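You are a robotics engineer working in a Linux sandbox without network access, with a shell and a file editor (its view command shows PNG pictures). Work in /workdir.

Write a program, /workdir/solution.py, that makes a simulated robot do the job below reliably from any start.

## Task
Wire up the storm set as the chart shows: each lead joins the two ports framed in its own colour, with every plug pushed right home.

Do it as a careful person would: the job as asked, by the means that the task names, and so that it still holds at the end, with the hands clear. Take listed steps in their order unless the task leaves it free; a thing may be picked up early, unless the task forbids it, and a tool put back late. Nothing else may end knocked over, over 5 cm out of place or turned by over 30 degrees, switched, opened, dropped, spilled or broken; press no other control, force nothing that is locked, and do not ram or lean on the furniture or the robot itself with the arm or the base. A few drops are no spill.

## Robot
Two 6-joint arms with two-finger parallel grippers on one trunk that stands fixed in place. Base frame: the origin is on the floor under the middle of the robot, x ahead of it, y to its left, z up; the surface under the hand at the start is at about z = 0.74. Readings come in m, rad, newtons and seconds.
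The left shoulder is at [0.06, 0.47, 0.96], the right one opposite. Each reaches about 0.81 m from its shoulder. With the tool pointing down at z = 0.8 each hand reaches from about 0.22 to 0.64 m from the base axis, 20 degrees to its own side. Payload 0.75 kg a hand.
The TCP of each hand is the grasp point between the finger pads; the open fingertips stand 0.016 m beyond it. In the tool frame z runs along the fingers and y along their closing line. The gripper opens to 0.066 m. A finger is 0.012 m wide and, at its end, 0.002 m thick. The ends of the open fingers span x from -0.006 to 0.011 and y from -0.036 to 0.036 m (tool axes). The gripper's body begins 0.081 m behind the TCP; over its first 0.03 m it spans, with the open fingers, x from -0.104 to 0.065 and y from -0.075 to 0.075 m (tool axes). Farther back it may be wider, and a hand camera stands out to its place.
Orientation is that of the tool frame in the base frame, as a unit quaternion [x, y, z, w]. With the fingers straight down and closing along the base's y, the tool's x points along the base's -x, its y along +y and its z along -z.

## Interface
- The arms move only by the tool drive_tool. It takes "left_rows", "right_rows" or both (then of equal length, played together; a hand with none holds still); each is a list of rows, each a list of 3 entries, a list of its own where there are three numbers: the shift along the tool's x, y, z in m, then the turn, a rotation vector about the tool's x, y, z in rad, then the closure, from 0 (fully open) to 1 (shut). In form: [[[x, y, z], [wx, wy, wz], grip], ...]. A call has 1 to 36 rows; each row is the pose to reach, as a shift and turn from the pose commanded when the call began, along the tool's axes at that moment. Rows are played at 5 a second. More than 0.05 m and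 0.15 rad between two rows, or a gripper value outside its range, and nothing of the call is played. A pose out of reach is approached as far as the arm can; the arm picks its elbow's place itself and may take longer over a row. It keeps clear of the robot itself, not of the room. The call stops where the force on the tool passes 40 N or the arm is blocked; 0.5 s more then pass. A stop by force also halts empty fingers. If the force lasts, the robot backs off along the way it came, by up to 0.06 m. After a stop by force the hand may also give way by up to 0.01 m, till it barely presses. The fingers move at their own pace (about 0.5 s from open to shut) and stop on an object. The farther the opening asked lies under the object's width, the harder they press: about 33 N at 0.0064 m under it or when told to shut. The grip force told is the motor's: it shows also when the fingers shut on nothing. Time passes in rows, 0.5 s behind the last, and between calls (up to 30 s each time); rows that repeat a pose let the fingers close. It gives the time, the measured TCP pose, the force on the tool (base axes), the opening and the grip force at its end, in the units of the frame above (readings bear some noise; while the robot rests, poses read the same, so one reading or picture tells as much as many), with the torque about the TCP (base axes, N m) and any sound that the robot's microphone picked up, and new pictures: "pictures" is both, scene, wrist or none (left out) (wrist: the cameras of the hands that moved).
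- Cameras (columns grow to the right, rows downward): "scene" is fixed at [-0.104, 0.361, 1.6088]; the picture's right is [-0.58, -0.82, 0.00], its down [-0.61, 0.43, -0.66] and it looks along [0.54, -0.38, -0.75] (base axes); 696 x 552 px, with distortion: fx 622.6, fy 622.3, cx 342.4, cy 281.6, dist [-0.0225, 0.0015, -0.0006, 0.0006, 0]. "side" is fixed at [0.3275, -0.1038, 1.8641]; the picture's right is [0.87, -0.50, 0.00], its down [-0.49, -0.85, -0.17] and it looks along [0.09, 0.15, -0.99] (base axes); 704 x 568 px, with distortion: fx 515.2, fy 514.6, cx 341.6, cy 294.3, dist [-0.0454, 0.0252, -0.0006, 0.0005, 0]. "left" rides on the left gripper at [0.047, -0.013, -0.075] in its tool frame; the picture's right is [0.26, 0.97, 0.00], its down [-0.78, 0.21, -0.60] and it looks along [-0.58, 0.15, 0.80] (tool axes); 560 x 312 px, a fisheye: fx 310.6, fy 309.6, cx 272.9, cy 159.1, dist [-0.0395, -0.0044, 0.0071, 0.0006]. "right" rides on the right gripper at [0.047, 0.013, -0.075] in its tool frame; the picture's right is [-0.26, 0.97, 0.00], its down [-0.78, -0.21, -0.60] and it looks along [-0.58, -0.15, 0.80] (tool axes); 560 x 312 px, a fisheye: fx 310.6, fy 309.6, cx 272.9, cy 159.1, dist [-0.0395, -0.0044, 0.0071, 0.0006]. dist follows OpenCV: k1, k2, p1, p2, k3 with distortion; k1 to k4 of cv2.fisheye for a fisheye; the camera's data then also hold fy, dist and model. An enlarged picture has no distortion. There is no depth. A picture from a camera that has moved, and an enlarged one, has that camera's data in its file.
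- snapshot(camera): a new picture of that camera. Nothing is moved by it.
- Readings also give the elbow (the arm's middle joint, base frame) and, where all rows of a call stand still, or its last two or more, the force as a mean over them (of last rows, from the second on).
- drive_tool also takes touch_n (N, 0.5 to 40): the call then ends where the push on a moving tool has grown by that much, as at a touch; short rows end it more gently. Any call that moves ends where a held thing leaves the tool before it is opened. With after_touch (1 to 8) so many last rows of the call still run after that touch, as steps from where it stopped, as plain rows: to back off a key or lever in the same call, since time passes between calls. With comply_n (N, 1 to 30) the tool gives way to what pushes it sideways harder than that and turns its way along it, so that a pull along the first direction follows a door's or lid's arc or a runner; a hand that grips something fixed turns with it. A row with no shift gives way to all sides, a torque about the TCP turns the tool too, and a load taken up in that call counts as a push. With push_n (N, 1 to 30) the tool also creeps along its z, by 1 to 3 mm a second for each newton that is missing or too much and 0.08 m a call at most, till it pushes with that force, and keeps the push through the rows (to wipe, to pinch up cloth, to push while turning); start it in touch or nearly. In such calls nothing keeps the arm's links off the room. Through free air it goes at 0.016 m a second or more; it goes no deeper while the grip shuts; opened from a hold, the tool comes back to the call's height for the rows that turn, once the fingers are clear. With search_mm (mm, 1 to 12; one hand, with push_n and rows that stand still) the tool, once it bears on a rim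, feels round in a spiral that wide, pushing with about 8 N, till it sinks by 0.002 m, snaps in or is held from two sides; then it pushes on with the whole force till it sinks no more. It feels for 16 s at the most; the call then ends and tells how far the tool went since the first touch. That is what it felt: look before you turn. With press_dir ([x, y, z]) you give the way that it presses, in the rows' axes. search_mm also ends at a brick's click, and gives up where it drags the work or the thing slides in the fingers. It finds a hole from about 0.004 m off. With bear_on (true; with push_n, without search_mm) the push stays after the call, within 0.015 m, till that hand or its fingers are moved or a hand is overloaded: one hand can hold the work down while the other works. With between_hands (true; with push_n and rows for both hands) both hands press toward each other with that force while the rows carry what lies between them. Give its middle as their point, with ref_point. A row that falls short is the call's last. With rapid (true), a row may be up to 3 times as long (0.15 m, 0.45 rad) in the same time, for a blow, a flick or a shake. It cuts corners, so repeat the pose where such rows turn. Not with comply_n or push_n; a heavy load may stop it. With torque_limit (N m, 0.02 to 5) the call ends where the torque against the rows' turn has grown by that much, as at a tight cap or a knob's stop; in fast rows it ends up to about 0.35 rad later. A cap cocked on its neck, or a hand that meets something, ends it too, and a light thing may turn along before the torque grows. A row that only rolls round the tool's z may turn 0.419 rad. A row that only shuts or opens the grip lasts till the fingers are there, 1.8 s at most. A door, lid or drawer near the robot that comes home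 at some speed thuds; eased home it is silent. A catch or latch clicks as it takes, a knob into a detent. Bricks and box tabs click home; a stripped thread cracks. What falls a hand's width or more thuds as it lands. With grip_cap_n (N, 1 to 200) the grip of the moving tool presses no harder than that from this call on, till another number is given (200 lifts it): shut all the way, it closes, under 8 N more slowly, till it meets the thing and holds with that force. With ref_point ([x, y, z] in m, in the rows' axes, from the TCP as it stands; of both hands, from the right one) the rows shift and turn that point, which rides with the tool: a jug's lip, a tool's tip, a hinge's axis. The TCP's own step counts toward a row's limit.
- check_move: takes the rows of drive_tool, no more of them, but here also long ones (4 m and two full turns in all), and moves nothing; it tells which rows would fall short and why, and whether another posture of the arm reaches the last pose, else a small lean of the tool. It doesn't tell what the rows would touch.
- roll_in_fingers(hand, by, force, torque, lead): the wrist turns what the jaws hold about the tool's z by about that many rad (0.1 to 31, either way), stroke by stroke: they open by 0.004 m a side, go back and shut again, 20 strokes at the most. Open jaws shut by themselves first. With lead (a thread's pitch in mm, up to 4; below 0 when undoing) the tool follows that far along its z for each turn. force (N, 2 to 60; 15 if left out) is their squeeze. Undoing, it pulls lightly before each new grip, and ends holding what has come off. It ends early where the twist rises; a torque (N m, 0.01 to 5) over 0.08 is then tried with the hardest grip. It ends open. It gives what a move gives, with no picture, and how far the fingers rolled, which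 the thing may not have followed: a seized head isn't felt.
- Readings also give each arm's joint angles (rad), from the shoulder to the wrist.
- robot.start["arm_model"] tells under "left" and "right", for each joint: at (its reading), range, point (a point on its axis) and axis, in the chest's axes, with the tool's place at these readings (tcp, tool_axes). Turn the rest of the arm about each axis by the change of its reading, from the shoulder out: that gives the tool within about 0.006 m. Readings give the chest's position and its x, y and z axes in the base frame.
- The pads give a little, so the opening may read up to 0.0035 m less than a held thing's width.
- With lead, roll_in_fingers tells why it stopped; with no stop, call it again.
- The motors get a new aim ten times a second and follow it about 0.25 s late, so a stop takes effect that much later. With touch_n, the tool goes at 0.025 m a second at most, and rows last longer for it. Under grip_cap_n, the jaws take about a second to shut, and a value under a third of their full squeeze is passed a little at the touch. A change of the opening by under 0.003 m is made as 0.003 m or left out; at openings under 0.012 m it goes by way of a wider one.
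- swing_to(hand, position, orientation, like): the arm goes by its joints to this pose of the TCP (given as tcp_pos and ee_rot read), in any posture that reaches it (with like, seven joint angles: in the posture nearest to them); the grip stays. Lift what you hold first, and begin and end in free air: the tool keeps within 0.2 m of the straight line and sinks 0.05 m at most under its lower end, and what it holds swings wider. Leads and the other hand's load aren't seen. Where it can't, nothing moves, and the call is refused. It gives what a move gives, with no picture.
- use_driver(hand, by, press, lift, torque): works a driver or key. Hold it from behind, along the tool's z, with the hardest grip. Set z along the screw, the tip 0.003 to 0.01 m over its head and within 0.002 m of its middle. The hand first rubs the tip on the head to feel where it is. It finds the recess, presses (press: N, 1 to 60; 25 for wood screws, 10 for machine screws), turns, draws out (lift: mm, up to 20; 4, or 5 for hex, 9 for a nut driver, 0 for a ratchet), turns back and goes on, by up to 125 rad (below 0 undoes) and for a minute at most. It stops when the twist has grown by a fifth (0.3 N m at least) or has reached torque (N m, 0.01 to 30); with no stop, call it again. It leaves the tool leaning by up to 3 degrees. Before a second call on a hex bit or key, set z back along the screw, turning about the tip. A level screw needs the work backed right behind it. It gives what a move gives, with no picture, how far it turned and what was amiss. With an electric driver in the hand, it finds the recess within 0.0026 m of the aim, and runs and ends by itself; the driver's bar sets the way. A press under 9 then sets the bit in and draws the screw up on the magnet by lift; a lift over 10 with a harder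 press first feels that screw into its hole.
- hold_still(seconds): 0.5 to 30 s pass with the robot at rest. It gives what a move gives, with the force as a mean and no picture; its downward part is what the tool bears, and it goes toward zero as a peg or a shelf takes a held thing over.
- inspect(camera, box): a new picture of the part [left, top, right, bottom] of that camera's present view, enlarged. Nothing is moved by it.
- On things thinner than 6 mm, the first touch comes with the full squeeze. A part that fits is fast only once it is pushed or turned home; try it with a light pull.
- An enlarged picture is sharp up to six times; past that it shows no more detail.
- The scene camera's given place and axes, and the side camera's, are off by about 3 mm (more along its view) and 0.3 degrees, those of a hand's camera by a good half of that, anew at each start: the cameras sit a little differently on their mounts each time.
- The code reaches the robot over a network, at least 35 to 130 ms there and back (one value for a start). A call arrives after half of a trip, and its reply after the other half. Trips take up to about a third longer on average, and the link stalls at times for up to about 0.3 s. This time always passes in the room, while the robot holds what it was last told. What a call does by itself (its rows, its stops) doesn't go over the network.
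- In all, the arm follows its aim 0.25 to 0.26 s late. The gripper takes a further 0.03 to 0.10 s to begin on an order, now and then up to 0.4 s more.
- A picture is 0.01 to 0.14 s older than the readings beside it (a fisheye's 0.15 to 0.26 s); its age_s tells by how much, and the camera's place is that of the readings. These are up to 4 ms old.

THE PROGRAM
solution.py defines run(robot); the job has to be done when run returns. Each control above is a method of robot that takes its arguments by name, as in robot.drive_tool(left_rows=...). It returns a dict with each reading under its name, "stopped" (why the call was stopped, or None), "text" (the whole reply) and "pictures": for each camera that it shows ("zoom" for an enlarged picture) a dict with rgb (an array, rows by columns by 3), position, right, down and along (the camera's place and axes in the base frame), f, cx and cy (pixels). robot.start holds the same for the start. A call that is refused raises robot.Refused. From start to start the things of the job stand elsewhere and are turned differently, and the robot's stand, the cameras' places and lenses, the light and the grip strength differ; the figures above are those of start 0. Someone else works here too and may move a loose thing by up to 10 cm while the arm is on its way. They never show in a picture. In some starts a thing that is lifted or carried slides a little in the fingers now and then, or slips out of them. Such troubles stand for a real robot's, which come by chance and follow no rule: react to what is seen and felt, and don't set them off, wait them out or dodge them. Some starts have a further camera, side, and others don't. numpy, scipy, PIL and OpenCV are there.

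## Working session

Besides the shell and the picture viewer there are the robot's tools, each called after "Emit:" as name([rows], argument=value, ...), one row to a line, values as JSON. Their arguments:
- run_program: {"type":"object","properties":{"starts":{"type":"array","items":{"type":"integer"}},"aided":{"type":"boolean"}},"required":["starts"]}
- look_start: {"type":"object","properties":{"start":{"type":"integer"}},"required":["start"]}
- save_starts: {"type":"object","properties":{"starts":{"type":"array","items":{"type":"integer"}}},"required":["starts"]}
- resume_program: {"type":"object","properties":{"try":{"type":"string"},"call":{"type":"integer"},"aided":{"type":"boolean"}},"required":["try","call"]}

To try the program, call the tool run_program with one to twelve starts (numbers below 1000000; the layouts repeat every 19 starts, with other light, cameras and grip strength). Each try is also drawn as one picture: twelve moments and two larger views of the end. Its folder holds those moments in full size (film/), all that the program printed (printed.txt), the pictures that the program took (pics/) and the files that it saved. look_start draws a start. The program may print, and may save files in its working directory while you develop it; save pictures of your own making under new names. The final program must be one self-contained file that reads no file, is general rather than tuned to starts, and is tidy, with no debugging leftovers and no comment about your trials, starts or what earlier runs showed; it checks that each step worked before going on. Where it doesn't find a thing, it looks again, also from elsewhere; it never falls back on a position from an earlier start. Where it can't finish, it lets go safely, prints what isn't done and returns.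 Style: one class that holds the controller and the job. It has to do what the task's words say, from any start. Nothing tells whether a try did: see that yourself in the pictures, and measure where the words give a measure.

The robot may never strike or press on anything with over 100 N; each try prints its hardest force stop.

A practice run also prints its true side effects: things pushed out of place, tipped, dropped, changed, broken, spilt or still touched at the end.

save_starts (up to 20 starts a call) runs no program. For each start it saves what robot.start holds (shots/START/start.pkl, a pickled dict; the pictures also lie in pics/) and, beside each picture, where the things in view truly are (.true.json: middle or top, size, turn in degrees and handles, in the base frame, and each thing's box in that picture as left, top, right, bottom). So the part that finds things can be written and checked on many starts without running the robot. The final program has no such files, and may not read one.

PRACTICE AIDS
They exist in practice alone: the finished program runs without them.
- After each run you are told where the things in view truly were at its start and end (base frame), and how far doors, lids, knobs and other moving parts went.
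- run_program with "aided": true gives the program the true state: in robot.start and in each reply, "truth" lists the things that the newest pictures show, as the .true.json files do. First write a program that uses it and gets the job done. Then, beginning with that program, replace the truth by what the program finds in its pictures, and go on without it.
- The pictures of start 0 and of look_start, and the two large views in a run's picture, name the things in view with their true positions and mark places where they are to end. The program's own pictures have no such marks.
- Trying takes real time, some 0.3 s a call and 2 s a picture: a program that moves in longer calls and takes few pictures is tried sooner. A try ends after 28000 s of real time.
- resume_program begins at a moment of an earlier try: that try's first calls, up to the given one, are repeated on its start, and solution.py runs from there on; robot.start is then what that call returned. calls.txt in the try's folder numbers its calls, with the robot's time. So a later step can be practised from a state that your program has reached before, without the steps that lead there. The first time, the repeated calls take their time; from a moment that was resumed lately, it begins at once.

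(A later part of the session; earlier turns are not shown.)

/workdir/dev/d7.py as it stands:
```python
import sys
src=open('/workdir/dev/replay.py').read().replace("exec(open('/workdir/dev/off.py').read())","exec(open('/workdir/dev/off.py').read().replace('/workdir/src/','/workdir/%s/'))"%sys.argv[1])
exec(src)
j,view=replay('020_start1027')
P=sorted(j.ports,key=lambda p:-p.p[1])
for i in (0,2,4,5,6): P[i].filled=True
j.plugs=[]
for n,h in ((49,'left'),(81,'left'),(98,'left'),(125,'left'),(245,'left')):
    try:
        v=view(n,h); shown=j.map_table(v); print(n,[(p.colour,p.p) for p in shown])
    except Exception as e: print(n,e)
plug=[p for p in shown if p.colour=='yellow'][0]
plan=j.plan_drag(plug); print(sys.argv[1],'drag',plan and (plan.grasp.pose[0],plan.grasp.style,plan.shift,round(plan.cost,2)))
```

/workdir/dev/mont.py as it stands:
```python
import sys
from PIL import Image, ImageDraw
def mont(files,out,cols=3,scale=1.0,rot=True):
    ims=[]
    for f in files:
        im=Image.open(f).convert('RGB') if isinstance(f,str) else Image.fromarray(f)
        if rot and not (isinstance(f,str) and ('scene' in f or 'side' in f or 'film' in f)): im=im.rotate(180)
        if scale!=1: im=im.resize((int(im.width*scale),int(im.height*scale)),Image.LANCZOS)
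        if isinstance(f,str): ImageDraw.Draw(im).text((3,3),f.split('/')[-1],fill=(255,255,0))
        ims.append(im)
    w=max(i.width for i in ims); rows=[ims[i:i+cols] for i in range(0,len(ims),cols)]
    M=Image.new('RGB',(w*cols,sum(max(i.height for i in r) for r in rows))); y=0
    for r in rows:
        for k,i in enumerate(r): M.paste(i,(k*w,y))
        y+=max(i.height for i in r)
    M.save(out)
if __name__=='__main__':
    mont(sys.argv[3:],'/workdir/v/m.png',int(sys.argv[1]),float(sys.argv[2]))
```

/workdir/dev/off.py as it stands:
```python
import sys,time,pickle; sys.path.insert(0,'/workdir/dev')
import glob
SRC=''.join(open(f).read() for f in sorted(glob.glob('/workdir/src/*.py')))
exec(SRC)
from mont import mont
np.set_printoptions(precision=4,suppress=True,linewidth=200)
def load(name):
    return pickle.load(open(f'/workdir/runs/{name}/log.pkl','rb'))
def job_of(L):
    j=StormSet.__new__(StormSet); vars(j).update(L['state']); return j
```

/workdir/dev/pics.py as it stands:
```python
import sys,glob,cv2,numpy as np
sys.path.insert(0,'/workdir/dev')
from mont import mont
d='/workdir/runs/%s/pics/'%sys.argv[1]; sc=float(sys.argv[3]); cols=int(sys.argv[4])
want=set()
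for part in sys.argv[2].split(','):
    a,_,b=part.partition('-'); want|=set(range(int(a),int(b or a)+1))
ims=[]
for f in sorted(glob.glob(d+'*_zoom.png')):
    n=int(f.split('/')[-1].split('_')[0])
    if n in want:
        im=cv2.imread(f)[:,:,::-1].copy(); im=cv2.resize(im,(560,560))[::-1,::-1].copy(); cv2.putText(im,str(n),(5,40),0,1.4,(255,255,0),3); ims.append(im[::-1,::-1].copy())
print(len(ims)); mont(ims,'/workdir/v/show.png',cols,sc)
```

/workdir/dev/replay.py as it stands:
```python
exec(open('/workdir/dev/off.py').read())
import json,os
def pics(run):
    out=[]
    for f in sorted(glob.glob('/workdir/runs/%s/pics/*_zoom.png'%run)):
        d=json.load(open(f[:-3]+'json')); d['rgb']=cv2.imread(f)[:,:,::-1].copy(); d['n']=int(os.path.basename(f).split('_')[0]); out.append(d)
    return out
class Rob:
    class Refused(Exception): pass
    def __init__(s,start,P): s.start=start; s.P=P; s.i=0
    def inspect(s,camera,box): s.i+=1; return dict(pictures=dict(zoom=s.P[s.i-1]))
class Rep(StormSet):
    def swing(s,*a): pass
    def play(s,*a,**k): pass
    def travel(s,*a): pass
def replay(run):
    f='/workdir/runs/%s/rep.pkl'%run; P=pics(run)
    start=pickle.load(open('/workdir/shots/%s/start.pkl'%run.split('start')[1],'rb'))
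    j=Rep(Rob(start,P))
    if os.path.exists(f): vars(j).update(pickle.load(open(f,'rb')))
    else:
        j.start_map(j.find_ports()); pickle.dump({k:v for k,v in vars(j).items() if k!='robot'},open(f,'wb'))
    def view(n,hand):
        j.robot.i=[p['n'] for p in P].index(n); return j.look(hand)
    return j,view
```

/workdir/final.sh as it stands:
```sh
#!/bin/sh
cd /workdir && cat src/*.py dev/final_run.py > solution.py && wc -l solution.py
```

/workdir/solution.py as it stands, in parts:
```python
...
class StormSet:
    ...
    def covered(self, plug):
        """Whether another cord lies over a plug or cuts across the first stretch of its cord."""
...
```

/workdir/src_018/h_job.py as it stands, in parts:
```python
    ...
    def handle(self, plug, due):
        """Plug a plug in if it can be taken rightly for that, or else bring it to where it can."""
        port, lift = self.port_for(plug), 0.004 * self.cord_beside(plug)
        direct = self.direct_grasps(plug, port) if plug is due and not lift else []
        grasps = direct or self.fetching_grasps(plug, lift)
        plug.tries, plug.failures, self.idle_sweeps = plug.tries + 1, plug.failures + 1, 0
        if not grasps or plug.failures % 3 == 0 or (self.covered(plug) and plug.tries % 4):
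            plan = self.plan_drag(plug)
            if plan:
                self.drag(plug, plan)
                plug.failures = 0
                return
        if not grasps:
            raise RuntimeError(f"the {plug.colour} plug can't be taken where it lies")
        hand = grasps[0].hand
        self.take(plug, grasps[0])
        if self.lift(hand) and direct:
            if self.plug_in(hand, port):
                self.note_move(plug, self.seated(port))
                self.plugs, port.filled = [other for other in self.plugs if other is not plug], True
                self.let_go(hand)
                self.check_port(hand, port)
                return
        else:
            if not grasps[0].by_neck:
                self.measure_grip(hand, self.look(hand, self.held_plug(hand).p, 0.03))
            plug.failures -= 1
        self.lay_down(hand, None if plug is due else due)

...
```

View /workdir/v/pair.png

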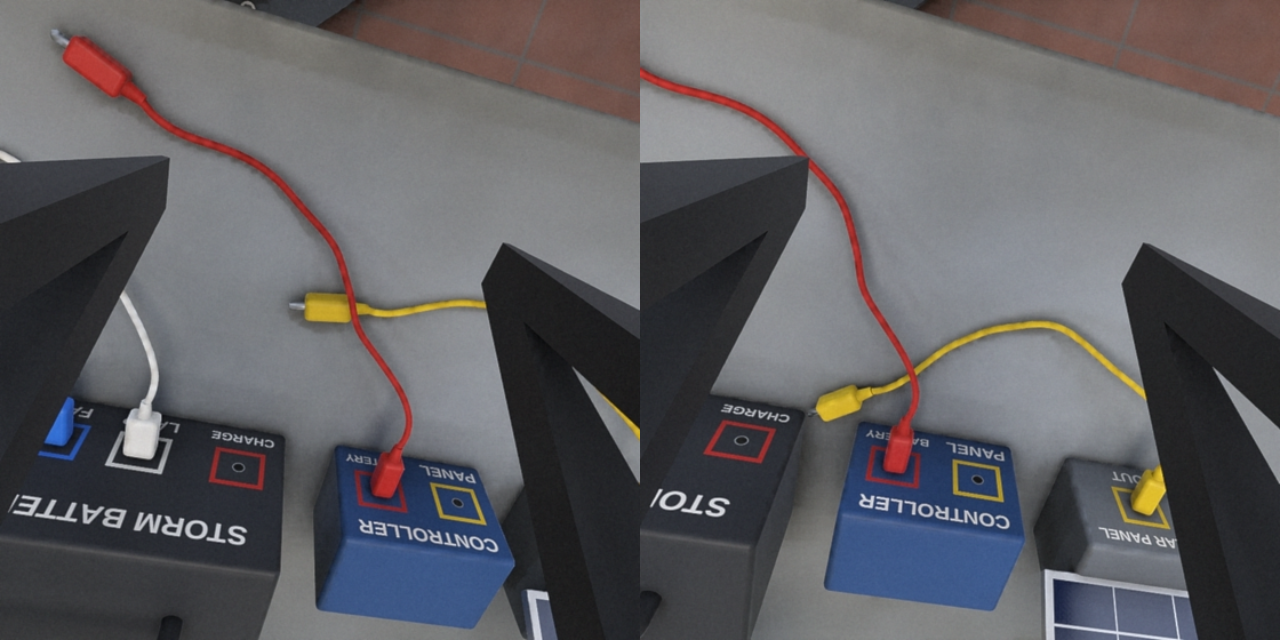

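```bash
cd /workdir && sed -i "s/for n,h in ((49,'left'),(81,'left'),(98,'left'),(125,'left'),(245,'left')):/for n,h in ((245,'left'),):/" dev/d7.py && python3 dev/d7.py src_018; python3 dev/d7.py src
```

```text
245 [('red', array([0.2716, 0.0017, 0.7462])), ('yellow', array([0.3719, 0.1421, 0.74  ]))]
src_018 drag (array([0.3609, 0.1827, 0.7572]), (np.float64(0.0), np.float64(0.0), False, np.float64(0.0), False), array([0.0156, 0.0886, 0.    ]), np.float64(0.39))
245 [('red', array([0.2716, 0.0017, 0.7462])), ('yellow', array([0.3719, 0.1421, 0.74  ]))]
src drag (array([0.3609, 0.1827, 0.7572]), (np.float64(0.0), np.float64(0.0), False, np.float64(0.0), False), array([0.0156, 0.0886, 0.    ]), np.float64(0.81))
```

```bash
cd /workdir && python3 - <<'EOF'
p='src/h_job.py'
import glob
for p in glob.glob('src/*.py'):
    s=open(p).read()
    old='''        if not grasps or plug.failures % 3 == 0 or (self.covered(plug) and plug.tries % 4):
'''
    new='''        if not grasps or plug.failures % 3 == 0 or ((self.covered(plug) or grasps[0].cost > 2.5) and plug.tries % 4):
'''
    if old in s:
        open(p,'w').write(s.replace(old,new)); print('edited',p)
EOF
./final.sh && awk 'length>120' solution.py && python3 -c "import solution" && diff solution_018.py solution.py; timeout 500 python3 dev/mock.py 015_start19 015_start20 015_start21 015_start25 015_start29 2>&1 | cut -c1-330
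```

```text
edited src/h_job.py
1602 solution.py
1159c1159,1160
<                 if grasp.cost < np.inf and self.strain(hand, *grasp.lookout) < np.inf:
---
>                 if (grasp.cost < np.inf and self.strain(hand, *grasp.lookout) < np.inf
>                         and self.clearance(*grasp.lookout, 2 * BODY_HALF[plug.kind][1] + JAW_ROOM, plug) > 0.003):
1219c1220,1223
<         """A grasp on a plug's cord, and a shift of it that trails the plug to a better place."""
---
>         """A grasp on a plug's cord, and a shift of it that trails the plug to a better place.
> 
>         The cord is stiff, so the plug may also just go along with the shift; either way it is to end clear of the row.
>         """
1234c1238
<                             + 30 * max(0, 0.1 - self.distance_to_row(spot.p)))
---
>                             + 30 * max(0, 0.1 - self.distance_to_row(np.array([spot.p, plug.p + shift])).min()))
1482c1486
<         if not grasps or plug.failures % 3 == 0 or (self.covered(plug) and plug.tries % 4):
---
>         if not grasps or plug.failures % 3 == 0 or ((self.covered(plug) or grasps[0].cost > 2.5) and plug.tries % 4):
All plugs are home.
start19 cpu 22 t363 stand 0.000  yr49(l t-15 r-24 NECK)->d98 yr98(l t45 r0)IN yr41(l t0 r24)->d88 yr88(l t45 r0)IN rr181(l t45 r8)IN rr207(l t45 r0)IN wf/bf96(r t15 r0)->d126 bf30(r t15 r-30 NECK)->d198 wf126(l t45 r-8)IN bf198(l t42 r0)IN gf168(r t45 r0)IN wr41(r t0 r24 NECK)->d116 wr116(r t45 r8)IN br71(r t45 r15)IN gr153(r t4
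All plugs are home.
start20 cpu 14 t371 stand 0.010  yr42(l t-15 r-24 NECK)->d99 yr99(l t45 r0)IN rr154(l t45 r8)IN yr52(l t-15 r18)->d113 yr113(l t45 r0)IN wf43(r t0 r-24 NECK)->d91 wf91(r t0 r0)->d199 wf199(r t45 r0)IN bf117(r t45 r0)IN gf163(r t45 r0)IN wr37(r t-15 r30 NECK)->d152 wr152(r t45 r-8)IN br29(r t45 r0)IN gr80(r t45 r0)IN rr202(l t45 
All plugs are home.
start21 cpu 12 t328 stand 0.029  wf56(r t15 r-18)->d150 wf150(l t45 r0)IN rr67(l t0 r12)->d114 rr114(l t45 r0)IN gf105(r t45 r0)IN bf159(r t45 r0)IN wr62(r t42 r15)IN br55(r t48 r8)IN rr15(l t-15 r-36 NECK)->d103 rr103(l t45 r0)IN yr132(l t45 r0)IN gr164(r t45 r-8)IN yr163(l t45 r0)IN
All plugs are home.
start25 cpu 18 t359 stand 0.030  wf85(l t0 r-6)->d150 wf150(l t45 r0)IN yr57(l t0 r0)->d160 yr160(l t45 r8)IN bf123(r t0 r-6)->d150 bf150(l t45 r0)IN wr41(r t42 r22)IN br120(r t45 r0)IN gf191(r t45 r8)IN gr191(r t45 r-8)IN yr/rr34(l t-15 r30 NECK)->d101 rr137(l t42 r8)IN rr/yr97(l t0 r0)->d173 yr101(l t45 r0)IN rr173(l t45 r8)IN
All plugs are home.
start29 cpu 12 t365 stand 0.015  wf51(r t15 r-18)->d102 wf102(r t45 r0)IN bf140(r t45 r0)IN gf182(r t45 r8)IN rr/yr32(l t15 r-36 NECK)->d119 yr34(l t-15 r-6)->d96 yr96(l t45 r0)IN wr77(r t42 r8)IN br90(r t45 r0)IN gr122(r t45 r-8)IN yr/rr44(l t0 r24)->d106 rr119(l t45 r8)IN yr106(l t45 r0)IN rr129(l t42 r0)IN
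```

Emit:
run_program(starts=[1027,1022,1003,1036,1037,1038,1039,1040,1041,1042,1043,1044], aided=false)

```text
start 1027: the program ran to its end; ended at 539 s after 404 calls; force stops 0; side effects: none; picture: runs/022_start1027/film.png
truly, at the start (base frame, m): yellow lead middle [0.423, 0.192, 0.743]; yellow round plug middle [0.43, 0.34, 0.747], turned -3.0 degrees; yellow round plug middle [0.415, 0.044, 0.747], turned 177.0 degrees; red lead middle [0.296, 0.156, 0.743]; red round plug middle [0.319, 0.303, 0.747], turned -9.0 degrees; red round plug middle [0.272, 0.01, 0.747], turned 171.0 degrees; white lead middle [0.431, -0.242, 0.743]; white flat plug middle [0.433, -0.067, 0.747], turned -1.0 degrees; white round plug middle [0.429, -0.418, 0.747], turned 179.0 degrees; blue lead middle [0.378, -0.193, 0.744]; blue flat plug middle [0.358, -0.01, 0.747], turned 9.0 degrees; blue round plug middle [0.444, -0.353, 0.747], turned -135.0 degrees; green lead middle [0.354, -0.3, 0.744]; green flat plug middle [0.311, -0.105, 0.747], turned 17.0 degrees; green round plug middle [0.379, -0.501, 0.747], turned -170.0 degrees
truly, at the end (base frame, m): yellow lead middle [0.383, 0.302, 0.769]; yellow round plug middle [0.461, 0.365, 0.78], turned -90.0 degrees; yellow round plug middle [0.461, 0.252, 0.78], turned -90.0 degrees; red lead middle [0.381, 0.142, 0.768]; red round plug middle [0.461, 0.198, 0.78], turned -90.0 degrees; red round plug middle [0.461, 0.105, 0.78], turned -90.0 degrees; white lead middle [0.383, -0.065, 0.763]; white flat plug middle [0.46, 0.045, 0.78], turned -90.0 degrees; white round plug middle [0.461, -0.16, 0.78], turned -90.0 degrees; blue lead middle [0.388, -0.138, 0.766]; blue flat plug middle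 [0.46, -0.005, 0.78], turned -90.0 degrees; blue round plug middle [0.461, -0.265, 0.78], turned -90.0 degrees; green lead middle [0.402, -0.214, 0.765]; green flat plug middle [0.46, -0.055, 0.78], turned -90.0 degrees; green round plug middle [0.461, -0.375, 0.78], turned -90.0 degrees
All plugs are home.

start 1022: the program ran to its end; ended at 549 s after 409 calls; force stops 0; side effects: none; picture: runs/022_start1022/film.png
truly, at the start (base frame, m): yellow lead middle [0.42, 0.329, 0.743]; yellow round plug middle [0.414, 0.477, 0.747], turned 3.0 degrees; yellow round plug middle [0.427, 0.181, 0.747], turned -177.0 degrees; red lead middle [0.365, 0.246, 0.743]; red round plug middle [0.318, 0.386, 0.747], turned 18.0 degrees; red round plug middle [0.411, 0.105, 0.747], turned -162.0 degrees; white lead middle [0.413, -0.138, 0.743]; white flat plug middle [0.4, 0.037, 0.747], turned 4.0 degrees; white round plug middle [0.426, -0.313, 0.747], turned -176.0 degrees; blue lead middle [0.334, -0.13, 0.743]; blue flat plug middle [0.341, 0.058, 0.747], turned -2.0 degrees; blue round plug middle [0.327, -0.318, 0.747], turned 178.0 degrees; green lead middle [0.31, -0.234, 0.743]; green flat plug middle [0.289, -0.032, 0.747], turned 6.0 degrees; green round plug middle [0.331, -0.436, 0.747], turned -174.0 degrees
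truly, at the end (base frame, m): yellow lead middle [0.383, 0.351, 0.769]; yellow round plug middle [0.461, 0.415, 0.78], turned -90.0 degrees; yellow round plug middle [0.461, 0.302, 0.78], turned -90.0 degrees; red lead middle [0.384, 0.193, 0.761]; red round plug middle [0.461, 0.248, 0.78], turned -91.0 degrees; red round plug middle [0.461, 0.155, 0.78], turned -90.0 degrees; white lead middle [0.383, -0.013, 0.762]; white flat plug middle [0.46, 0.095, 0.78], turned -90.0 degrees; white round plug middle [0.461, -0.11, 0.78], turned -90.0 degrees; blue lead middle [0.387, -0.088, 0.767]; blue flat plug middle [0.46, 0.045, 0.78], turned -89.0 degrees; blue round plug middle [0.461, -0.215, 0.78], turned -90.0 degrees; green lead middle [0.399, -0.164, 0.77]; green flat plug middle [0.46, -0.005, 0.78], turned -90.0 degrees; green round plug middle [0.461, -0.325, 0.78], turned -90.0 degrees
All plugs are home.

start 1003: the program ran to its end; ended at 591 s after 422 calls; force stops 0; side effects: none; picture: runs/022_start1003/film.png
truly, at the start (base frame, m): yellow lead middle [0.42, 0.329, 0.743]; yellow round plug middle [0.414, 0.477, 0.747], turned 3.0 degrees; yellow round plug middle [0.427, 0.181, 0.747], turned -178.0 degrees; red lead middle [0.365, 0.246, 0.743]; red round plug middle [0.318, 0.386, 0.747], turned 18.0 degrees; red round plug middle [0.411, 0.105, 0.747], turned -162.0 degrees; white lead middle [0.413, -0.138, 0.743]; white flat plug middle [0.4, 0.037, 0.747], turned 4.0 degrees; white round plug middle [0.426, -0.313, 0.747], turned -176.0 degrees; blue lead middle [0.334, -0.13, 0.743]; blue flat plug middle [0.341, 0.058, 0.747], turned -2.0 degrees; blue round plug middle [0.327, -0.318, 0.747], turned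 178.0 degrees; green lead middle [0.31, -0.234, 0.743]; green flat plug middle [0.289, -0.032, 0.747], turned 6.0 degrees; green round plug middle [0.331, -0.436, 0.747], turned -174.0 degrees
truly, at the end (base frame, m): yellow lead middle [0.388, 0.376, 0.761]; yellow round plug middle [0.461, 0.415, 0.78], turned -91.0 degrees; yellow round plug middle [0.461, 0.302, 0.78], turned -90.0 degrees; red lead middle [0.387, 0.189, 0.76]; red round plug middle [0.461, 0.248, 0.78], turned -90.0 degrees; red round plug middle [0.461, 0.155, 0.78], turned -90.0 degrees; white lead middle [0.383, -0.012, 0.758]; white flat plug middle [0.46, 0.095, 0.779], turned -89.0 degrees; white round plug middle [0.461, -0.11, 0.78], turned -89.0 degrees; blue lead middle [0.387, -0.087, 0.766]; blue flat plug middle [0.46, 0.045, 0.78], turned -90.0 degrees; blue round plug middle [0.461, -0.215, 0.78], turned -90.0 degrees; green lead middle [0.399, -0.165, 0.77]; green flat plug middle [0.46, -0.006, 0.78], turned -89.0 degrees; green round plug middle [0.461, -0.325, 0.78], turned -90.0 degrees
All plugs are home.

start 1036: the program ran to its end; ended at 514 s after 368 calls; force stops 0; side effects: none; picture: runs/022_start1036/film.png
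truly, at the start (base frame, m): yellow lead middle [0.424, 0.293, 0.744]; yellow round plug middle [0.438, 0.441, 0.747], turned -2.0 degrees; yellow round plug middle [0.428, 0.145, 0.747], turned 178.0 degrees; red lead middle [0.391, 0.196, 0.743]; red round plug middle [0.439, 0.336, 0.747], turned -19.0 degrees; red round plug middle [0.343, 0.056, 0.747], turned 161.0 degrees; white lead middle [0.403, -0.178, 0.743]; white flat plug middle [0.423, -0.004, 0.747], turned -7.0 degrees; white round plug middle [0.383, -0.353, 0.747], turned 175.0 degrees; blue lead middle [0.365, -0.213, 0.743]; blue flat plug middle [0.333, -0.03, 0.747], turned 17.0 degrees; blue round plug middle [0.372, -0.401, 0.747], turned -177.0 degrees; green lead middle [0.308, -0.289, 0.743]; green flat plug middle [0.292, -0.088, 0.747], turned -1.0 degrees; green round plug middle [0.33, -0.49, 0.747], turned -170.0 degrees; wiring chart middle [0.688, -0.085, 0.928], turned -83.0 degrees
truly, at the end (base frame, m): yellow lead middle [0.399, 0.282, 0.774]; yellow round plug middle [0.461, 0.365, 0.78], turned -90.0 degrees; yellow round plug middle [0.461, 0.252, 0.78], turned -90.0 degrees; red lead middle [0.384, 0.165, 0.766]; red round plug middle [0.461, 0.198, 0.78], turned -91.0 degrees; red round plug middle [0.461, 0.105, 0.78], turned -90.0 degrees; white lead middle [0.383, -0.063, 0.76]; white flat plug middle [0.46, 0.045, 0.78], turned -90.0 degrees; white round plug middle [0.461, -0.16, 0.78], turned -90.0 degrees; blue lead middle [0.387, -0.137, 0.765]; blue flat plug middle [0.46, -0.005, 0.78], turned -90.0 degrees; blue round plug middle [0.461, -0.265, 0.78], turned -90.0 degrees; green lead middle [0.4, -0.214, 0.772]; green flat plug middle [0.46, -0.055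, 0.78], turned -90.0 degrees; green round plug middle [0.461, -0.375, 0.78], turned -90.0 degrees
Setback: the red plug is not between the fingers
All plugs are home.

start 1037: the program ran to its end; ended at 528 s after 381 calls; force stops 0; side effects: none; picture: runs/022_start1037/film.png
truly, at the start (base frame, m): yellow lead middle [0.384, 0.29, 0.743]; yellow round plug middle [0.437, 0.427, 0.747], turned -17.0 degrees; yellow round plug middle [0.34, 0.151, 0.747], turned 169.0 degrees; red lead middle [0.395, 0.34, 0.744]; red round plug middle [0.361, 0.484, 0.747], turned 12.0 degrees; red round plug middle [0.426, 0.195, 0.747], turned -169.0 degrees; white lead middle [0.43, -0.102, 0.743]; white flat plug middle [0.448, 0.074, 0.747], turned -7.0 degrees; white round plug middle [0.42, -0.278, 0.747], turned 177.0 degrees; blue lead middle [0.449, -0.29, 0.743]; blue flat plug middle [0.453, -0.104, 0.747], turned 2.0 degrees; blue round plug middle [0.443, -0.477, 0.747], turned 179.0 degrees; green lead middle [0.343, -0.213, 0.743]; green flat plug middle [0.356, -0.01, 0.747], turned -4.0 degrees; green round plug middle [0.329, -0.416, 0.747], turned 176.0 degrees; wiring chart middle [0.709, -0.072, 0.928], turned -106.0 degrees
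truly, at the end (base frame, m): yellow lead middle [0.383, 0.301, 0.769]; yellow round plug middle [0.461, 0.365, 0.78], turned -90.0 degrees; yellow round plug middle [0.461, 0.252, 0.78], turned -90.0 degrees; red lead middle [0.382, 0.143, 0.766]; red round plug middle [0.461, 0.198, 0.78], turned -90.0 degrees; red round plug middle [0.461, 0.105, 0.78], turned -90.0 degrees; white lead middle [0.383, -0.063, 0.762]; white flat plug middle [0.46, 0.045, 0.78], turned -90.0 degrees; white round plug middle [0.461, -0.16, 0.78], turned -90.0 degrees; blue lead middle [0.394, -0.142, 0.769]; blue flat plug middle [0.46, -0.005, 0.78], turned -90.0 degrees; blue round plug middle [0.461, -0.265, 0.78], turned -89.0 degrees; green lead middle [0.4, -0.212, 0.766]; green flat plug middle [0.46, -0.055, 0.78], turned -90.0 degrees; green round plug middle [0.461, -0.375, 0.78], turned -91.0 degrees
All plugs are home.

start 1038: the program ran to its end; ended at 426 s after 310 calls; force stops 0; side effects: none; picture: runs/022_start1038/film.png
truly, at the start (base frame, m): yellow lead middle [0.381, 0.174, 0.743]; yellow round plug middle [0.343, 0.318, 0.747], turned 15.0 degrees; yellow round plug middle [0.419, 0.031, 0.747], turned -165.0 degrees; red lead middle [0.318, 0.251, 0.743]; red round plug middle [0.325, 0.399, 0.747], turned -3.0 degrees; red round plug middle [0.311, 0.103, 0.747], turned 177.0 degrees; white lead middle [0.411, -0.224, 0.743]; white flat plug middle [0.399, -0.049, 0.747], turned 4.0 degrees; white round plug middle [0.424, -0.399, 0.747], turned -176.0 degrees; blue lead middle [0.36, -0.283, 0.743]; blue flat plug middle [0.345, -0.096, 0.747], turned 5.0 degrees; blue round plug middle [0.375, -0.471, 0.747],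 turned -175.0 degrees; green lead middle [0.263, -0.12, 0.743]; green flat plug middle [0.264, 0.083, 0.747], turned 0.0 degrees; green round plug middle [0.262, -0.323, 0.747], turned 180.0 degrees; wiring chart middle [0.734, 0.05, 0.928], turned -88.0 degrees
truly, at the end (base frame, m): yellow lead middle [0.383, 0.252, 0.769]; yellow round plug middle [0.461, 0.315, 0.78], turned -90.0 degrees; yellow round plug middle [0.461, 0.202, 0.78], turned -90.0 degrees; red lead middle [0.381, 0.093, 0.768]; red round plug middle [0.461, 0.148, 0.78], turned -90.0 degrees; red round plug middle [0.461, 0.055, 0.78], turned -90.0 degrees; white lead middle [0.383, -0.113, 0.761]; white flat plug middle [0.46, -0.005, 0.78], turned -90.0 degrees; white round plug middle [0.461, -0.21, 0.78], turned -90.0 degrees; blue lead middle [0.387, -0.187, 0.766]; blue flat plug middle [0.46, -0.055, 0.78], turned -90.0 degrees; blue round plug middle [0.461, -0.315, 0.78], turned -90.0 degrees; green lead middle [0.399, -0.264, 0.772]; green flat plug middle [0.461, -0.105, 0.78], turned -90.0 degrees; green round plug middle [0.461, -0.425, 0.78], turned -90.0 degrees
All plugs are home.

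start 1039: the program ran to its end; ended at 493 s after 377 calls; force stops 0; side effects: none; picture: runs/022_start1039/film.png
truly, at the start (base frame, m): yellow lead middle [0.379, 0.212, 0.743]; yellow round plug middle [0.414, 0.356, 0.747], turned -14.0 degrees; yellow round plug middle [0.344, 0.068, 0.747], turned 166.0 degrees; red lead middle [0.305, 0.107, 0.743]; red round plug middle [0.333, 0.252, 0.747], turned -11.0 degrees; red round plug middle [0.276, -0.039, 0.747], turned 169.0 degrees; white lead middle [0.446, -0.319, 0.743]; white flat plug middle [0.448, -0.144, 0.747], turned -1.0 degrees; white round plug middle [0.444, -0.495, 0.747], turned 179.0 degrees; blue lead middle [0.409, -0.192, 0.743]; blue flat plug middle [0.414, -0.004, 0.747], turned -2.0 degrees; blue round plug middle [0.403, -0.38, 0.747], turned 178.0 degrees; green lead middle [0.29, -0.32, 0.743]; green flat plug middle [0.277, -0.117, 0.747], turned 3.0 degrees; green round plug middle [0.302, -0.523, 0.747], turned -177.0 degrees; wiring chart middle [0.744, -0.061, 0.928], turned -105.0 degrees
truly, at the end (base frame, m): yellow lead middle [0.383, 0.252, 0.769]; yellow round plug middle [0.461, 0.315, 0.78], turned -90.0 degrees; yellow round plug middle [0.461, 0.202, 0.78], turned -90.0 degrees; red lead middle [0.381, 0.092, 0.769]; red round plug middle [0.461, 0.148, 0.78], turned -90.0 degrees; red round plug middle [0.461, 0.055, 0.78], turned -90.0 degrees; white lead middle [0.383, -0.113, 0.76]; white flat plug middle [0.46, -0.005, 0.78], turned -90.0 degrees; white round plug middle [0.461, -0.21, 0.78], turned -90.0 degrees; blue lead middle [0.387, -0.187, 0.765]; blue flat plug middle [0.46, -0.055, 0.78], turned -90.0 degrees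; blue round plug middle [0.461, -0.315, 0.78], turned -90.0 degrees; green lead middle [0.399, -0.265, 0.772]; green flat plug middle [0.46, -0.106, 0.78], turned -89.0 degrees; green round plug middle [0.461, -0.425, 0.78], turned -90.0 degrees
All plugs are home.

start 1040: the program ran to its end; ended at 525 s after 394 calls; force stops 0; side effects: none; picture: runs/022_start1040/film.png
truly, at the start (base frame, m): yellow lead middle [0.421, 0.262, 0.743]; yellow round plug middle [0.443, 0.408, 0.747], turned -8.0 degrees; yellow round plug middle [0.4, 0.115, 0.747], turned 172.0 degrees; red lead middle [0.422, 0.347, 0.744]; red round plug middle [0.423, 0.496, 0.747], turned 1.0 degrees; red round plug middle [0.429, 0.2, 0.747], turned -179.0 degrees; white lead middle [0.477, -0.115, 0.743]; white flat plug middle [0.486, 0.06, 0.747], turned -3.0 degrees; white round plug middle [0.469, -0.291, 0.747], turned 177.0 degrees; blue lead middle [0.419, -0.213, 0.743]; blue flat plug middle [0.38, -0.029, 0.747], turned 12.0 degrees; blue round plug middle [0.458, -0.397, 0.747], turned -168.0 degrees; green lead middle [0.358, -0.159, 0.743]; green flat plug middle [0.327, 0.041, 0.747], turned 9.0 degrees; green round plug middle [0.39, -0.36, 0.747], turned -171.0 degrees
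truly, at the end (base frame, m): yellow lead middle [0.434, 0.35, 0.768]; yellow round plug middle [0.511, 0.415, 0.78], turned -90.0 degrees; yellow round plug middle [0.511, 0.302, 0.779], turned -90.0 degrees; red lead middle [0.431, 0.194, 0.768]; red round plug middle [0.511, 0.248, 0.78], turned -90.0 degrees; red round plug middle [0.511, 0.155, 0.78], turned -90.0 degrees; white lead middle [0.433, -0.013, 0.763]; white flat plug middle [0.51, 0.095, 0.78], turned -90.0 degrees; white round plug middle [0.511, -0.11, 0.78], turned -90.0 degrees; blue lead middle [0.437, -0.087, 0.767]; blue flat plug middle [0.51, 0.045, 0.78], turned -90.0 degrees; blue round plug middle [0.511, -0.215, 0.78], turned -90.0 degrees; green lead middle [0.449, -0.165, 0.773]; green flat plug middle [0.51, -0.006, 0.78], turned -89.0 degrees; green round plug middle [0.511, -0.325, 0.78], turned -90.0 degrees
All plugs are home.

start 1041: the program ran to its end; ended at 732 s after 578 calls; force stops 0; side effects: none; picture: runs/022_start1041/film.png
truly, at the start (base frame, m): yellow lead middle [0.42, 0.329, 0.743]; yellow round plug middle [0.414, 0.477, 0.747], turned 3.0 degrees; yellow round plug middle [0.427, 0.181, 0.747], turned -178.0 degrees; red lead middle [0.365, 0.246, 0.743]; red round plug middle [0.318, 0.386, 0.747], turned 18.0 degrees; red round plug middle [0.411, 0.105, 0.747], turned -162.0 degrees; white lead middle [0.413, -0.138, 0.743]; white flat plug middle [0.4, 0.037, 0.747], turned 4.0 degrees; white round plug middle [0.426, -0.313, 0.747], turned -176.0 degrees; blue lead middle [0.334, -0.13, 0.743]; blue flat plug middle [0.341, 0.058, 0.747], turned -2.0 degrees; blue round plug middle [0.327, -0.318, 0.747], turned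 178.0 degrees; green lead middle [0.31, -0.234, 0.743]; green flat plug middle [0.289, -0.032, 0.747], turned 6.0 degrees; green round plug middle [0.331, -0.436, 0.747], turned -174.0 degrees
truly, at the end (base frame, m): yellow lead middle [0.386, 0.347, 0.769]; yellow round plug middle [0.461, 0.415, 0.78], turned -90.0 degrees; yellow round plug middle [0.461, 0.302, 0.78], turned -90.0 degrees; red lead middle [0.361, 0.204, 0.756]; red round plug middle [0.361, 0.299, 0.75], turned -66.0 degrees; red round plug middle [0.461, 0.155, 0.78], turned -90.0 degrees; white lead middle [0.382, -0.014, 0.764]; white flat plug middle [0.461, 0.095, 0.78], turned -90.0 degrees; white round plug middle [0.461, -0.11, 0.78], turned -90.0 degrees; blue lead middle [0.387, -0.088, 0.768]; blue flat plug middle [0.46, 0.044, 0.78], turned -89.0 degrees; blue round plug middle [0.46, -0.215, 0.781], turned -89.0 degrees; green lead middle [0.399, -0.164, 0.771]; green flat plug middle [0.46, -0.006, 0.78], turned -89.0 degrees; green round plug middle [0.461, -0.325, 0.78], turned -90.0 degrees
Setback: a cord was caught with the red plug
Setback: a cord was caught with the red plug
Setback: the red cord is not between the fingers
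Setback: the red plug is not between the fingers
Setback: the red cord is not between the fingers
Setback: the red cord is not between the fingers
Not done: a red plug is not home

start 1042: the program ran to its end; ended at 656 s after 464 calls; force stops 0; side effects: none; picture: runs/022_start1042/film.png
truly, at the start (base frame, m): yellow lead middle [0.442, 0.293, 0.743]; yellow round plug middle [0.442, 0.441, 0.747], turned 0.0 degrees; yellow round plug middle [0.443, 0.145, 0.747], turned -180.0 degrees; red lead middle [0.366, 0.349, 0.743]; red round plug middle [0.374, 0.497, 0.747], turned -3.0 degrees; red round plug middle [0.359, 0.201, 0.747], turned 177.0 degrees; white lead middle [0.447, -0.161, 0.744]; white flat plug middle [0.483, 0.009, 0.747], turned -8.0 degrees; white round plug middle [0.418, -0.331, 0.747], turned 178.0 degrees; blue lead middle [0.455, -0.139, 0.743]; blue flat plug middle [0.422, 0.046, 0.747], turned 10.0 degrees; blue round plug middle [0.488, -0.325, 0.747], turned -170.0 degrees; green lead middle [0.329, -0.159, 0.743]; green flat plug middle [0.342, 0.044, 0.747], turned -4.0 degrees; green round plug middle [0.315, -0.362, 0.747], turned 176.0 degrees
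truly, at the end (base frame, m): yellow lead middle [0.433, 0.35, 0.768]; yellow round plug middle [0.51, 0.414, 0.78], turned -87.0 degrees; yellow round plug middle [0.511, 0.302, 0.78], turned -90.0 degrees; red lead middle [0.431, 0.193, 0.767]; red round plug middle [0.511, 0.248, 0.78], turned -90.0 degrees; red round plug middle [0.511, 0.155, 0.78], turned -90.0 degrees; white lead middle [0.432, -0.013, 0.765]; white flat plug middle [0.51, 0.095, 0.78], turned -90.0 degrees; white round plug middle [0.511, -0.11, 0.78], turned -89.0 degrees; blue lead middle [0.44, -0.089, 0.761]; blue flat plug middle [0.51, 0.045, 0.78], turned -90.0 degrees; blue round plug middle [0.511, -0.215, 0.78], turned -89.0 degrees; green lead middle [0.45, -0.165, 0.769]; green flat plug middle [0.51, -0.005, 0.78], turned -89.0 degrees; green round plug middle [0.511, -0.325, 0.78], turned -90.0 degrees
Setback: stopped in row 6 (right hand): the held thing left the tool; the commanded pose is now the measured one
Setback: the white plug is not between the fingers
Setback: stopped in row 6 (left hand): the held thing left the tool; the commanded pose is now the measured one
Setback: the white plug is not between the fingers
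All plugs are home.

start 1043: the program ran to its end; ended at 478 s after 350 calls; force stops 0; side effects: none; picture: runs/022_start1043/film.png
truly, at the start (base frame, m): yellow lead middle [0.416, 0.139, 0.743]; yellow round plug middle [0.42, 0.287, 0.747], turned -2.0 degrees; yellow round plug middle [0.412, -0.009, 0.747], turned 178.0 degrees; red lead middle [0.356, 0.326, 0.743]; red round plug middle [0.371, 0.473, 0.747], turned -6.0 degrees; red round plug middle [0.341, 0.178, 0.747], turned 174.0 degrees; white lead middle [0.492, -0.085, 0.744]; white flat plug middle [0.497, 0.09, 0.747], turned 2.0 degrees; white round plug middle [0.47, -0.26, 0.748], turned 169.0 degrees; blue lead middle [0.486, -0.158, 0.744]; blue flat plug middle [0.465, 0.028, 0.747], turned 10.0 degrees; blue round plug middle [0.492, -0.345, 0.747], turned 180.0 degrees; green lead middle [0.335, -0.149, 0.743]; green flat plug middle [0.31, 0.053, 0.747], turned 7.0 degrees; green round plug middle [0.36, -0.35, 0.747], turned -173.0 degrees
truly, at the end (base frame, m): yellow lead middle [0.433, 0.353, 0.768]; yellow round plug middle [0.511, 0.415, 0.78], turned -90.0 degrees; yellow round plug middle [0.511, 0.302, 0.78], turned -90.0 degrees; red lead middle [0.432, 0.193, 0.769]; red round plug middle [0.511, 0.248, 0.78], turned -90.0 degrees; red round plug middle [0.511, 0.155, 0.78], turned -90.0 degrees; white lead middle [0.432, -0.013, 0.764]; white flat plug middle [0.51, 0.095, 0.78], turned -90.0 degrees; white round plug middle [0.511, -0.11, 0.78], turned -90.0 degrees; blue lead middle [0.438, -0.088, 0.765]; blue flat plug middle [0.51, 0.045, 0.78], turned -90.0 degrees; blue round plug middle [0.511, -0.215, 0.78], turned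 -90.0 degrees; green lead middle [0.449, -0.165, 0.773]; green flat plug middle [0.51, -0.005, 0.78], turned -89.0 degrees; green round plug middle [0.511, -0.325, 0.78], turned -90.0 degrees
All plugs are home.

start 1044: the program ran to its end; ended at 388 s after 301 calls; force stops 0; side effects: none; picture: runs/022_start1044/film.png
truly, at the start (base frame, m): yellow lead middle [0.472, 0.056, 0.743]; yellow round plug middle [0.452, 0.203, 0.747], turned 8.0 degrees; yellow round plug middle [0.492, -0.091, 0.747], turned -172.0 degrees; red lead middle [0.353, 0.239, 0.743]; red round plug middle [0.344, 0.387, 0.747], turned 4.0 degrees; red round plug middle [0.362, 0.091, 0.747], turned -176.0 degrees; white lead middle [0.467, -0.153, 0.743]; white flat plug middle [0.451, 0.021, 0.747], turned 5.0 degrees; white round plug middle [0.484, -0.328, 0.747], turned -175.0 degrees; blue lead middle [0.399, -0.27, 0.743]; blue flat plug middle [0.376, -0.083, 0.747], turned 7.0 degrees; blue round plug middle [0.421, -0.457, 0.747], turned -173.0 degrees; green lead middle [0.332, -0.258, 0.743]; green flat plug middle [0.335, -0.055, 0.747], turned -1.0 degrees; green round plug middle [0.329, -0.461, 0.747], turned 179.0 degrees
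truly, at the end (base frame, m): yellow lead middle [0.433, 0.251, 0.769]; yellow round plug middle [0.511, 0.315, 0.78], turned -90.0 degrees; yellow round plug middle [0.511, 0.202, 0.78], turned -90.0 degrees; red lead middle [0.431, 0.093, 0.768]; red round plug middle [0.511, 0.148, 0.78], turned -90.0 degrees; red round plug middle [0.511, 0.055, 0.78], turned -89.0 degrees; white lead middle [0.433, -0.113, 0.761]; white flat plug middle [0.511, -0.005, 0.78], turned -90.0 degrees; white round plug middle [0.511, -0.21, 0.78], turned -90.0 degrees; blue lead middle [0.437, -0.187, 0.766]; blue flat plug middle [0.51, -0.055, 0.78], turned -90.0 degrees; blue round plug middle [0.511, -0.315, 0.78], turned -90.0 degrees; green lead middle [0.449, -0.264, 0.772]; green flat plug middle [0.51, -0.105, 0.78], turned -90.0 degrees; green round plug middle [0.511, -0.425, 0.78], turned -90.0 degrees
All plugs are home.
```

```bash
cd /workdir && cp solution.py solution_022.py && cp -r src src_022 && ls runs/022_start1041/pics | grep png | tr '\n' ' ' | sed 's/_zoom.png//g'; python3 dev/pics.py 022_start1041 40-150 0.45 5
```

```text
000_left.png 000_right.png 000_scene.png 000_side.png 004 005 008 009 011 012 014 015 018 019 021 022 025 026 029 030 032 033 035 036 039 041 043 046 049 051 057 066 069 078 080 095 098 100 108 117 119 128 130 142 145 147 153 161 163 171 174 186 188 190 198 200 213 216 218 226 228 240 243 245 253 255 266 269 271 278 281 293 295 298 305 307 319 321 323 328 336 338 346 348 360 362 365 370 377 379 385 392 394 395 397 398 400 401 403 404 407 408 410 411 413 414 416 417 419 421 432 434 444 455 457 465 467 468 470 471 473 474 476 477 480 481 483 484 486 487 489 490 500 501 503 504 506 507 509 510 513 523 525 526 528 529 531 532 534 535 537 539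 540 542 543 546 547 549 550 552 554 555 557 558 560 561 563 564 566 568 569 571 572 574 575 577 578 580 583 584 586 587 589 590 592 593 595 597 598 600 601 603 604 606 607 609 611 613 615 617 620 621 623 625 627 21
```

View /workdir/v/show.png

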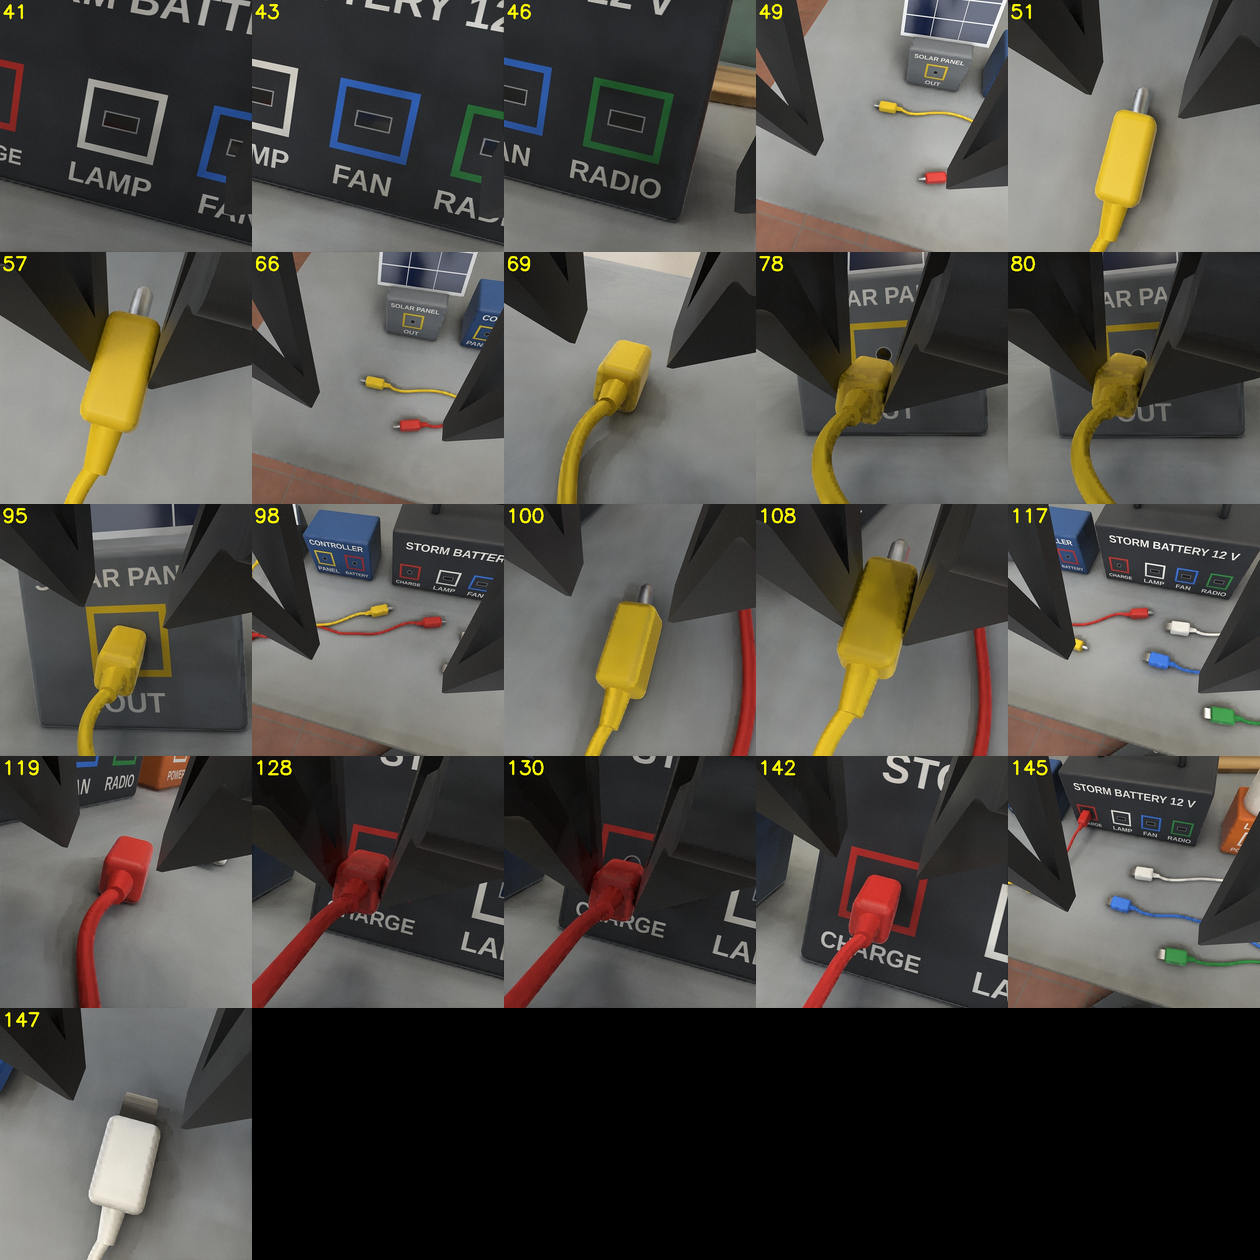

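Emit:
save_starts(starts=[1041])

```text
shots/1041: start.pkl, pics/000_scene.true.json, pics/000_right.true.json, pics/000_left.true.json, pics/000_side.true.json
```

```bash
cd /workdir && python3 dev/pics.py 022_start1041 321-394,417-465 0.52 5
```

```text
25
```

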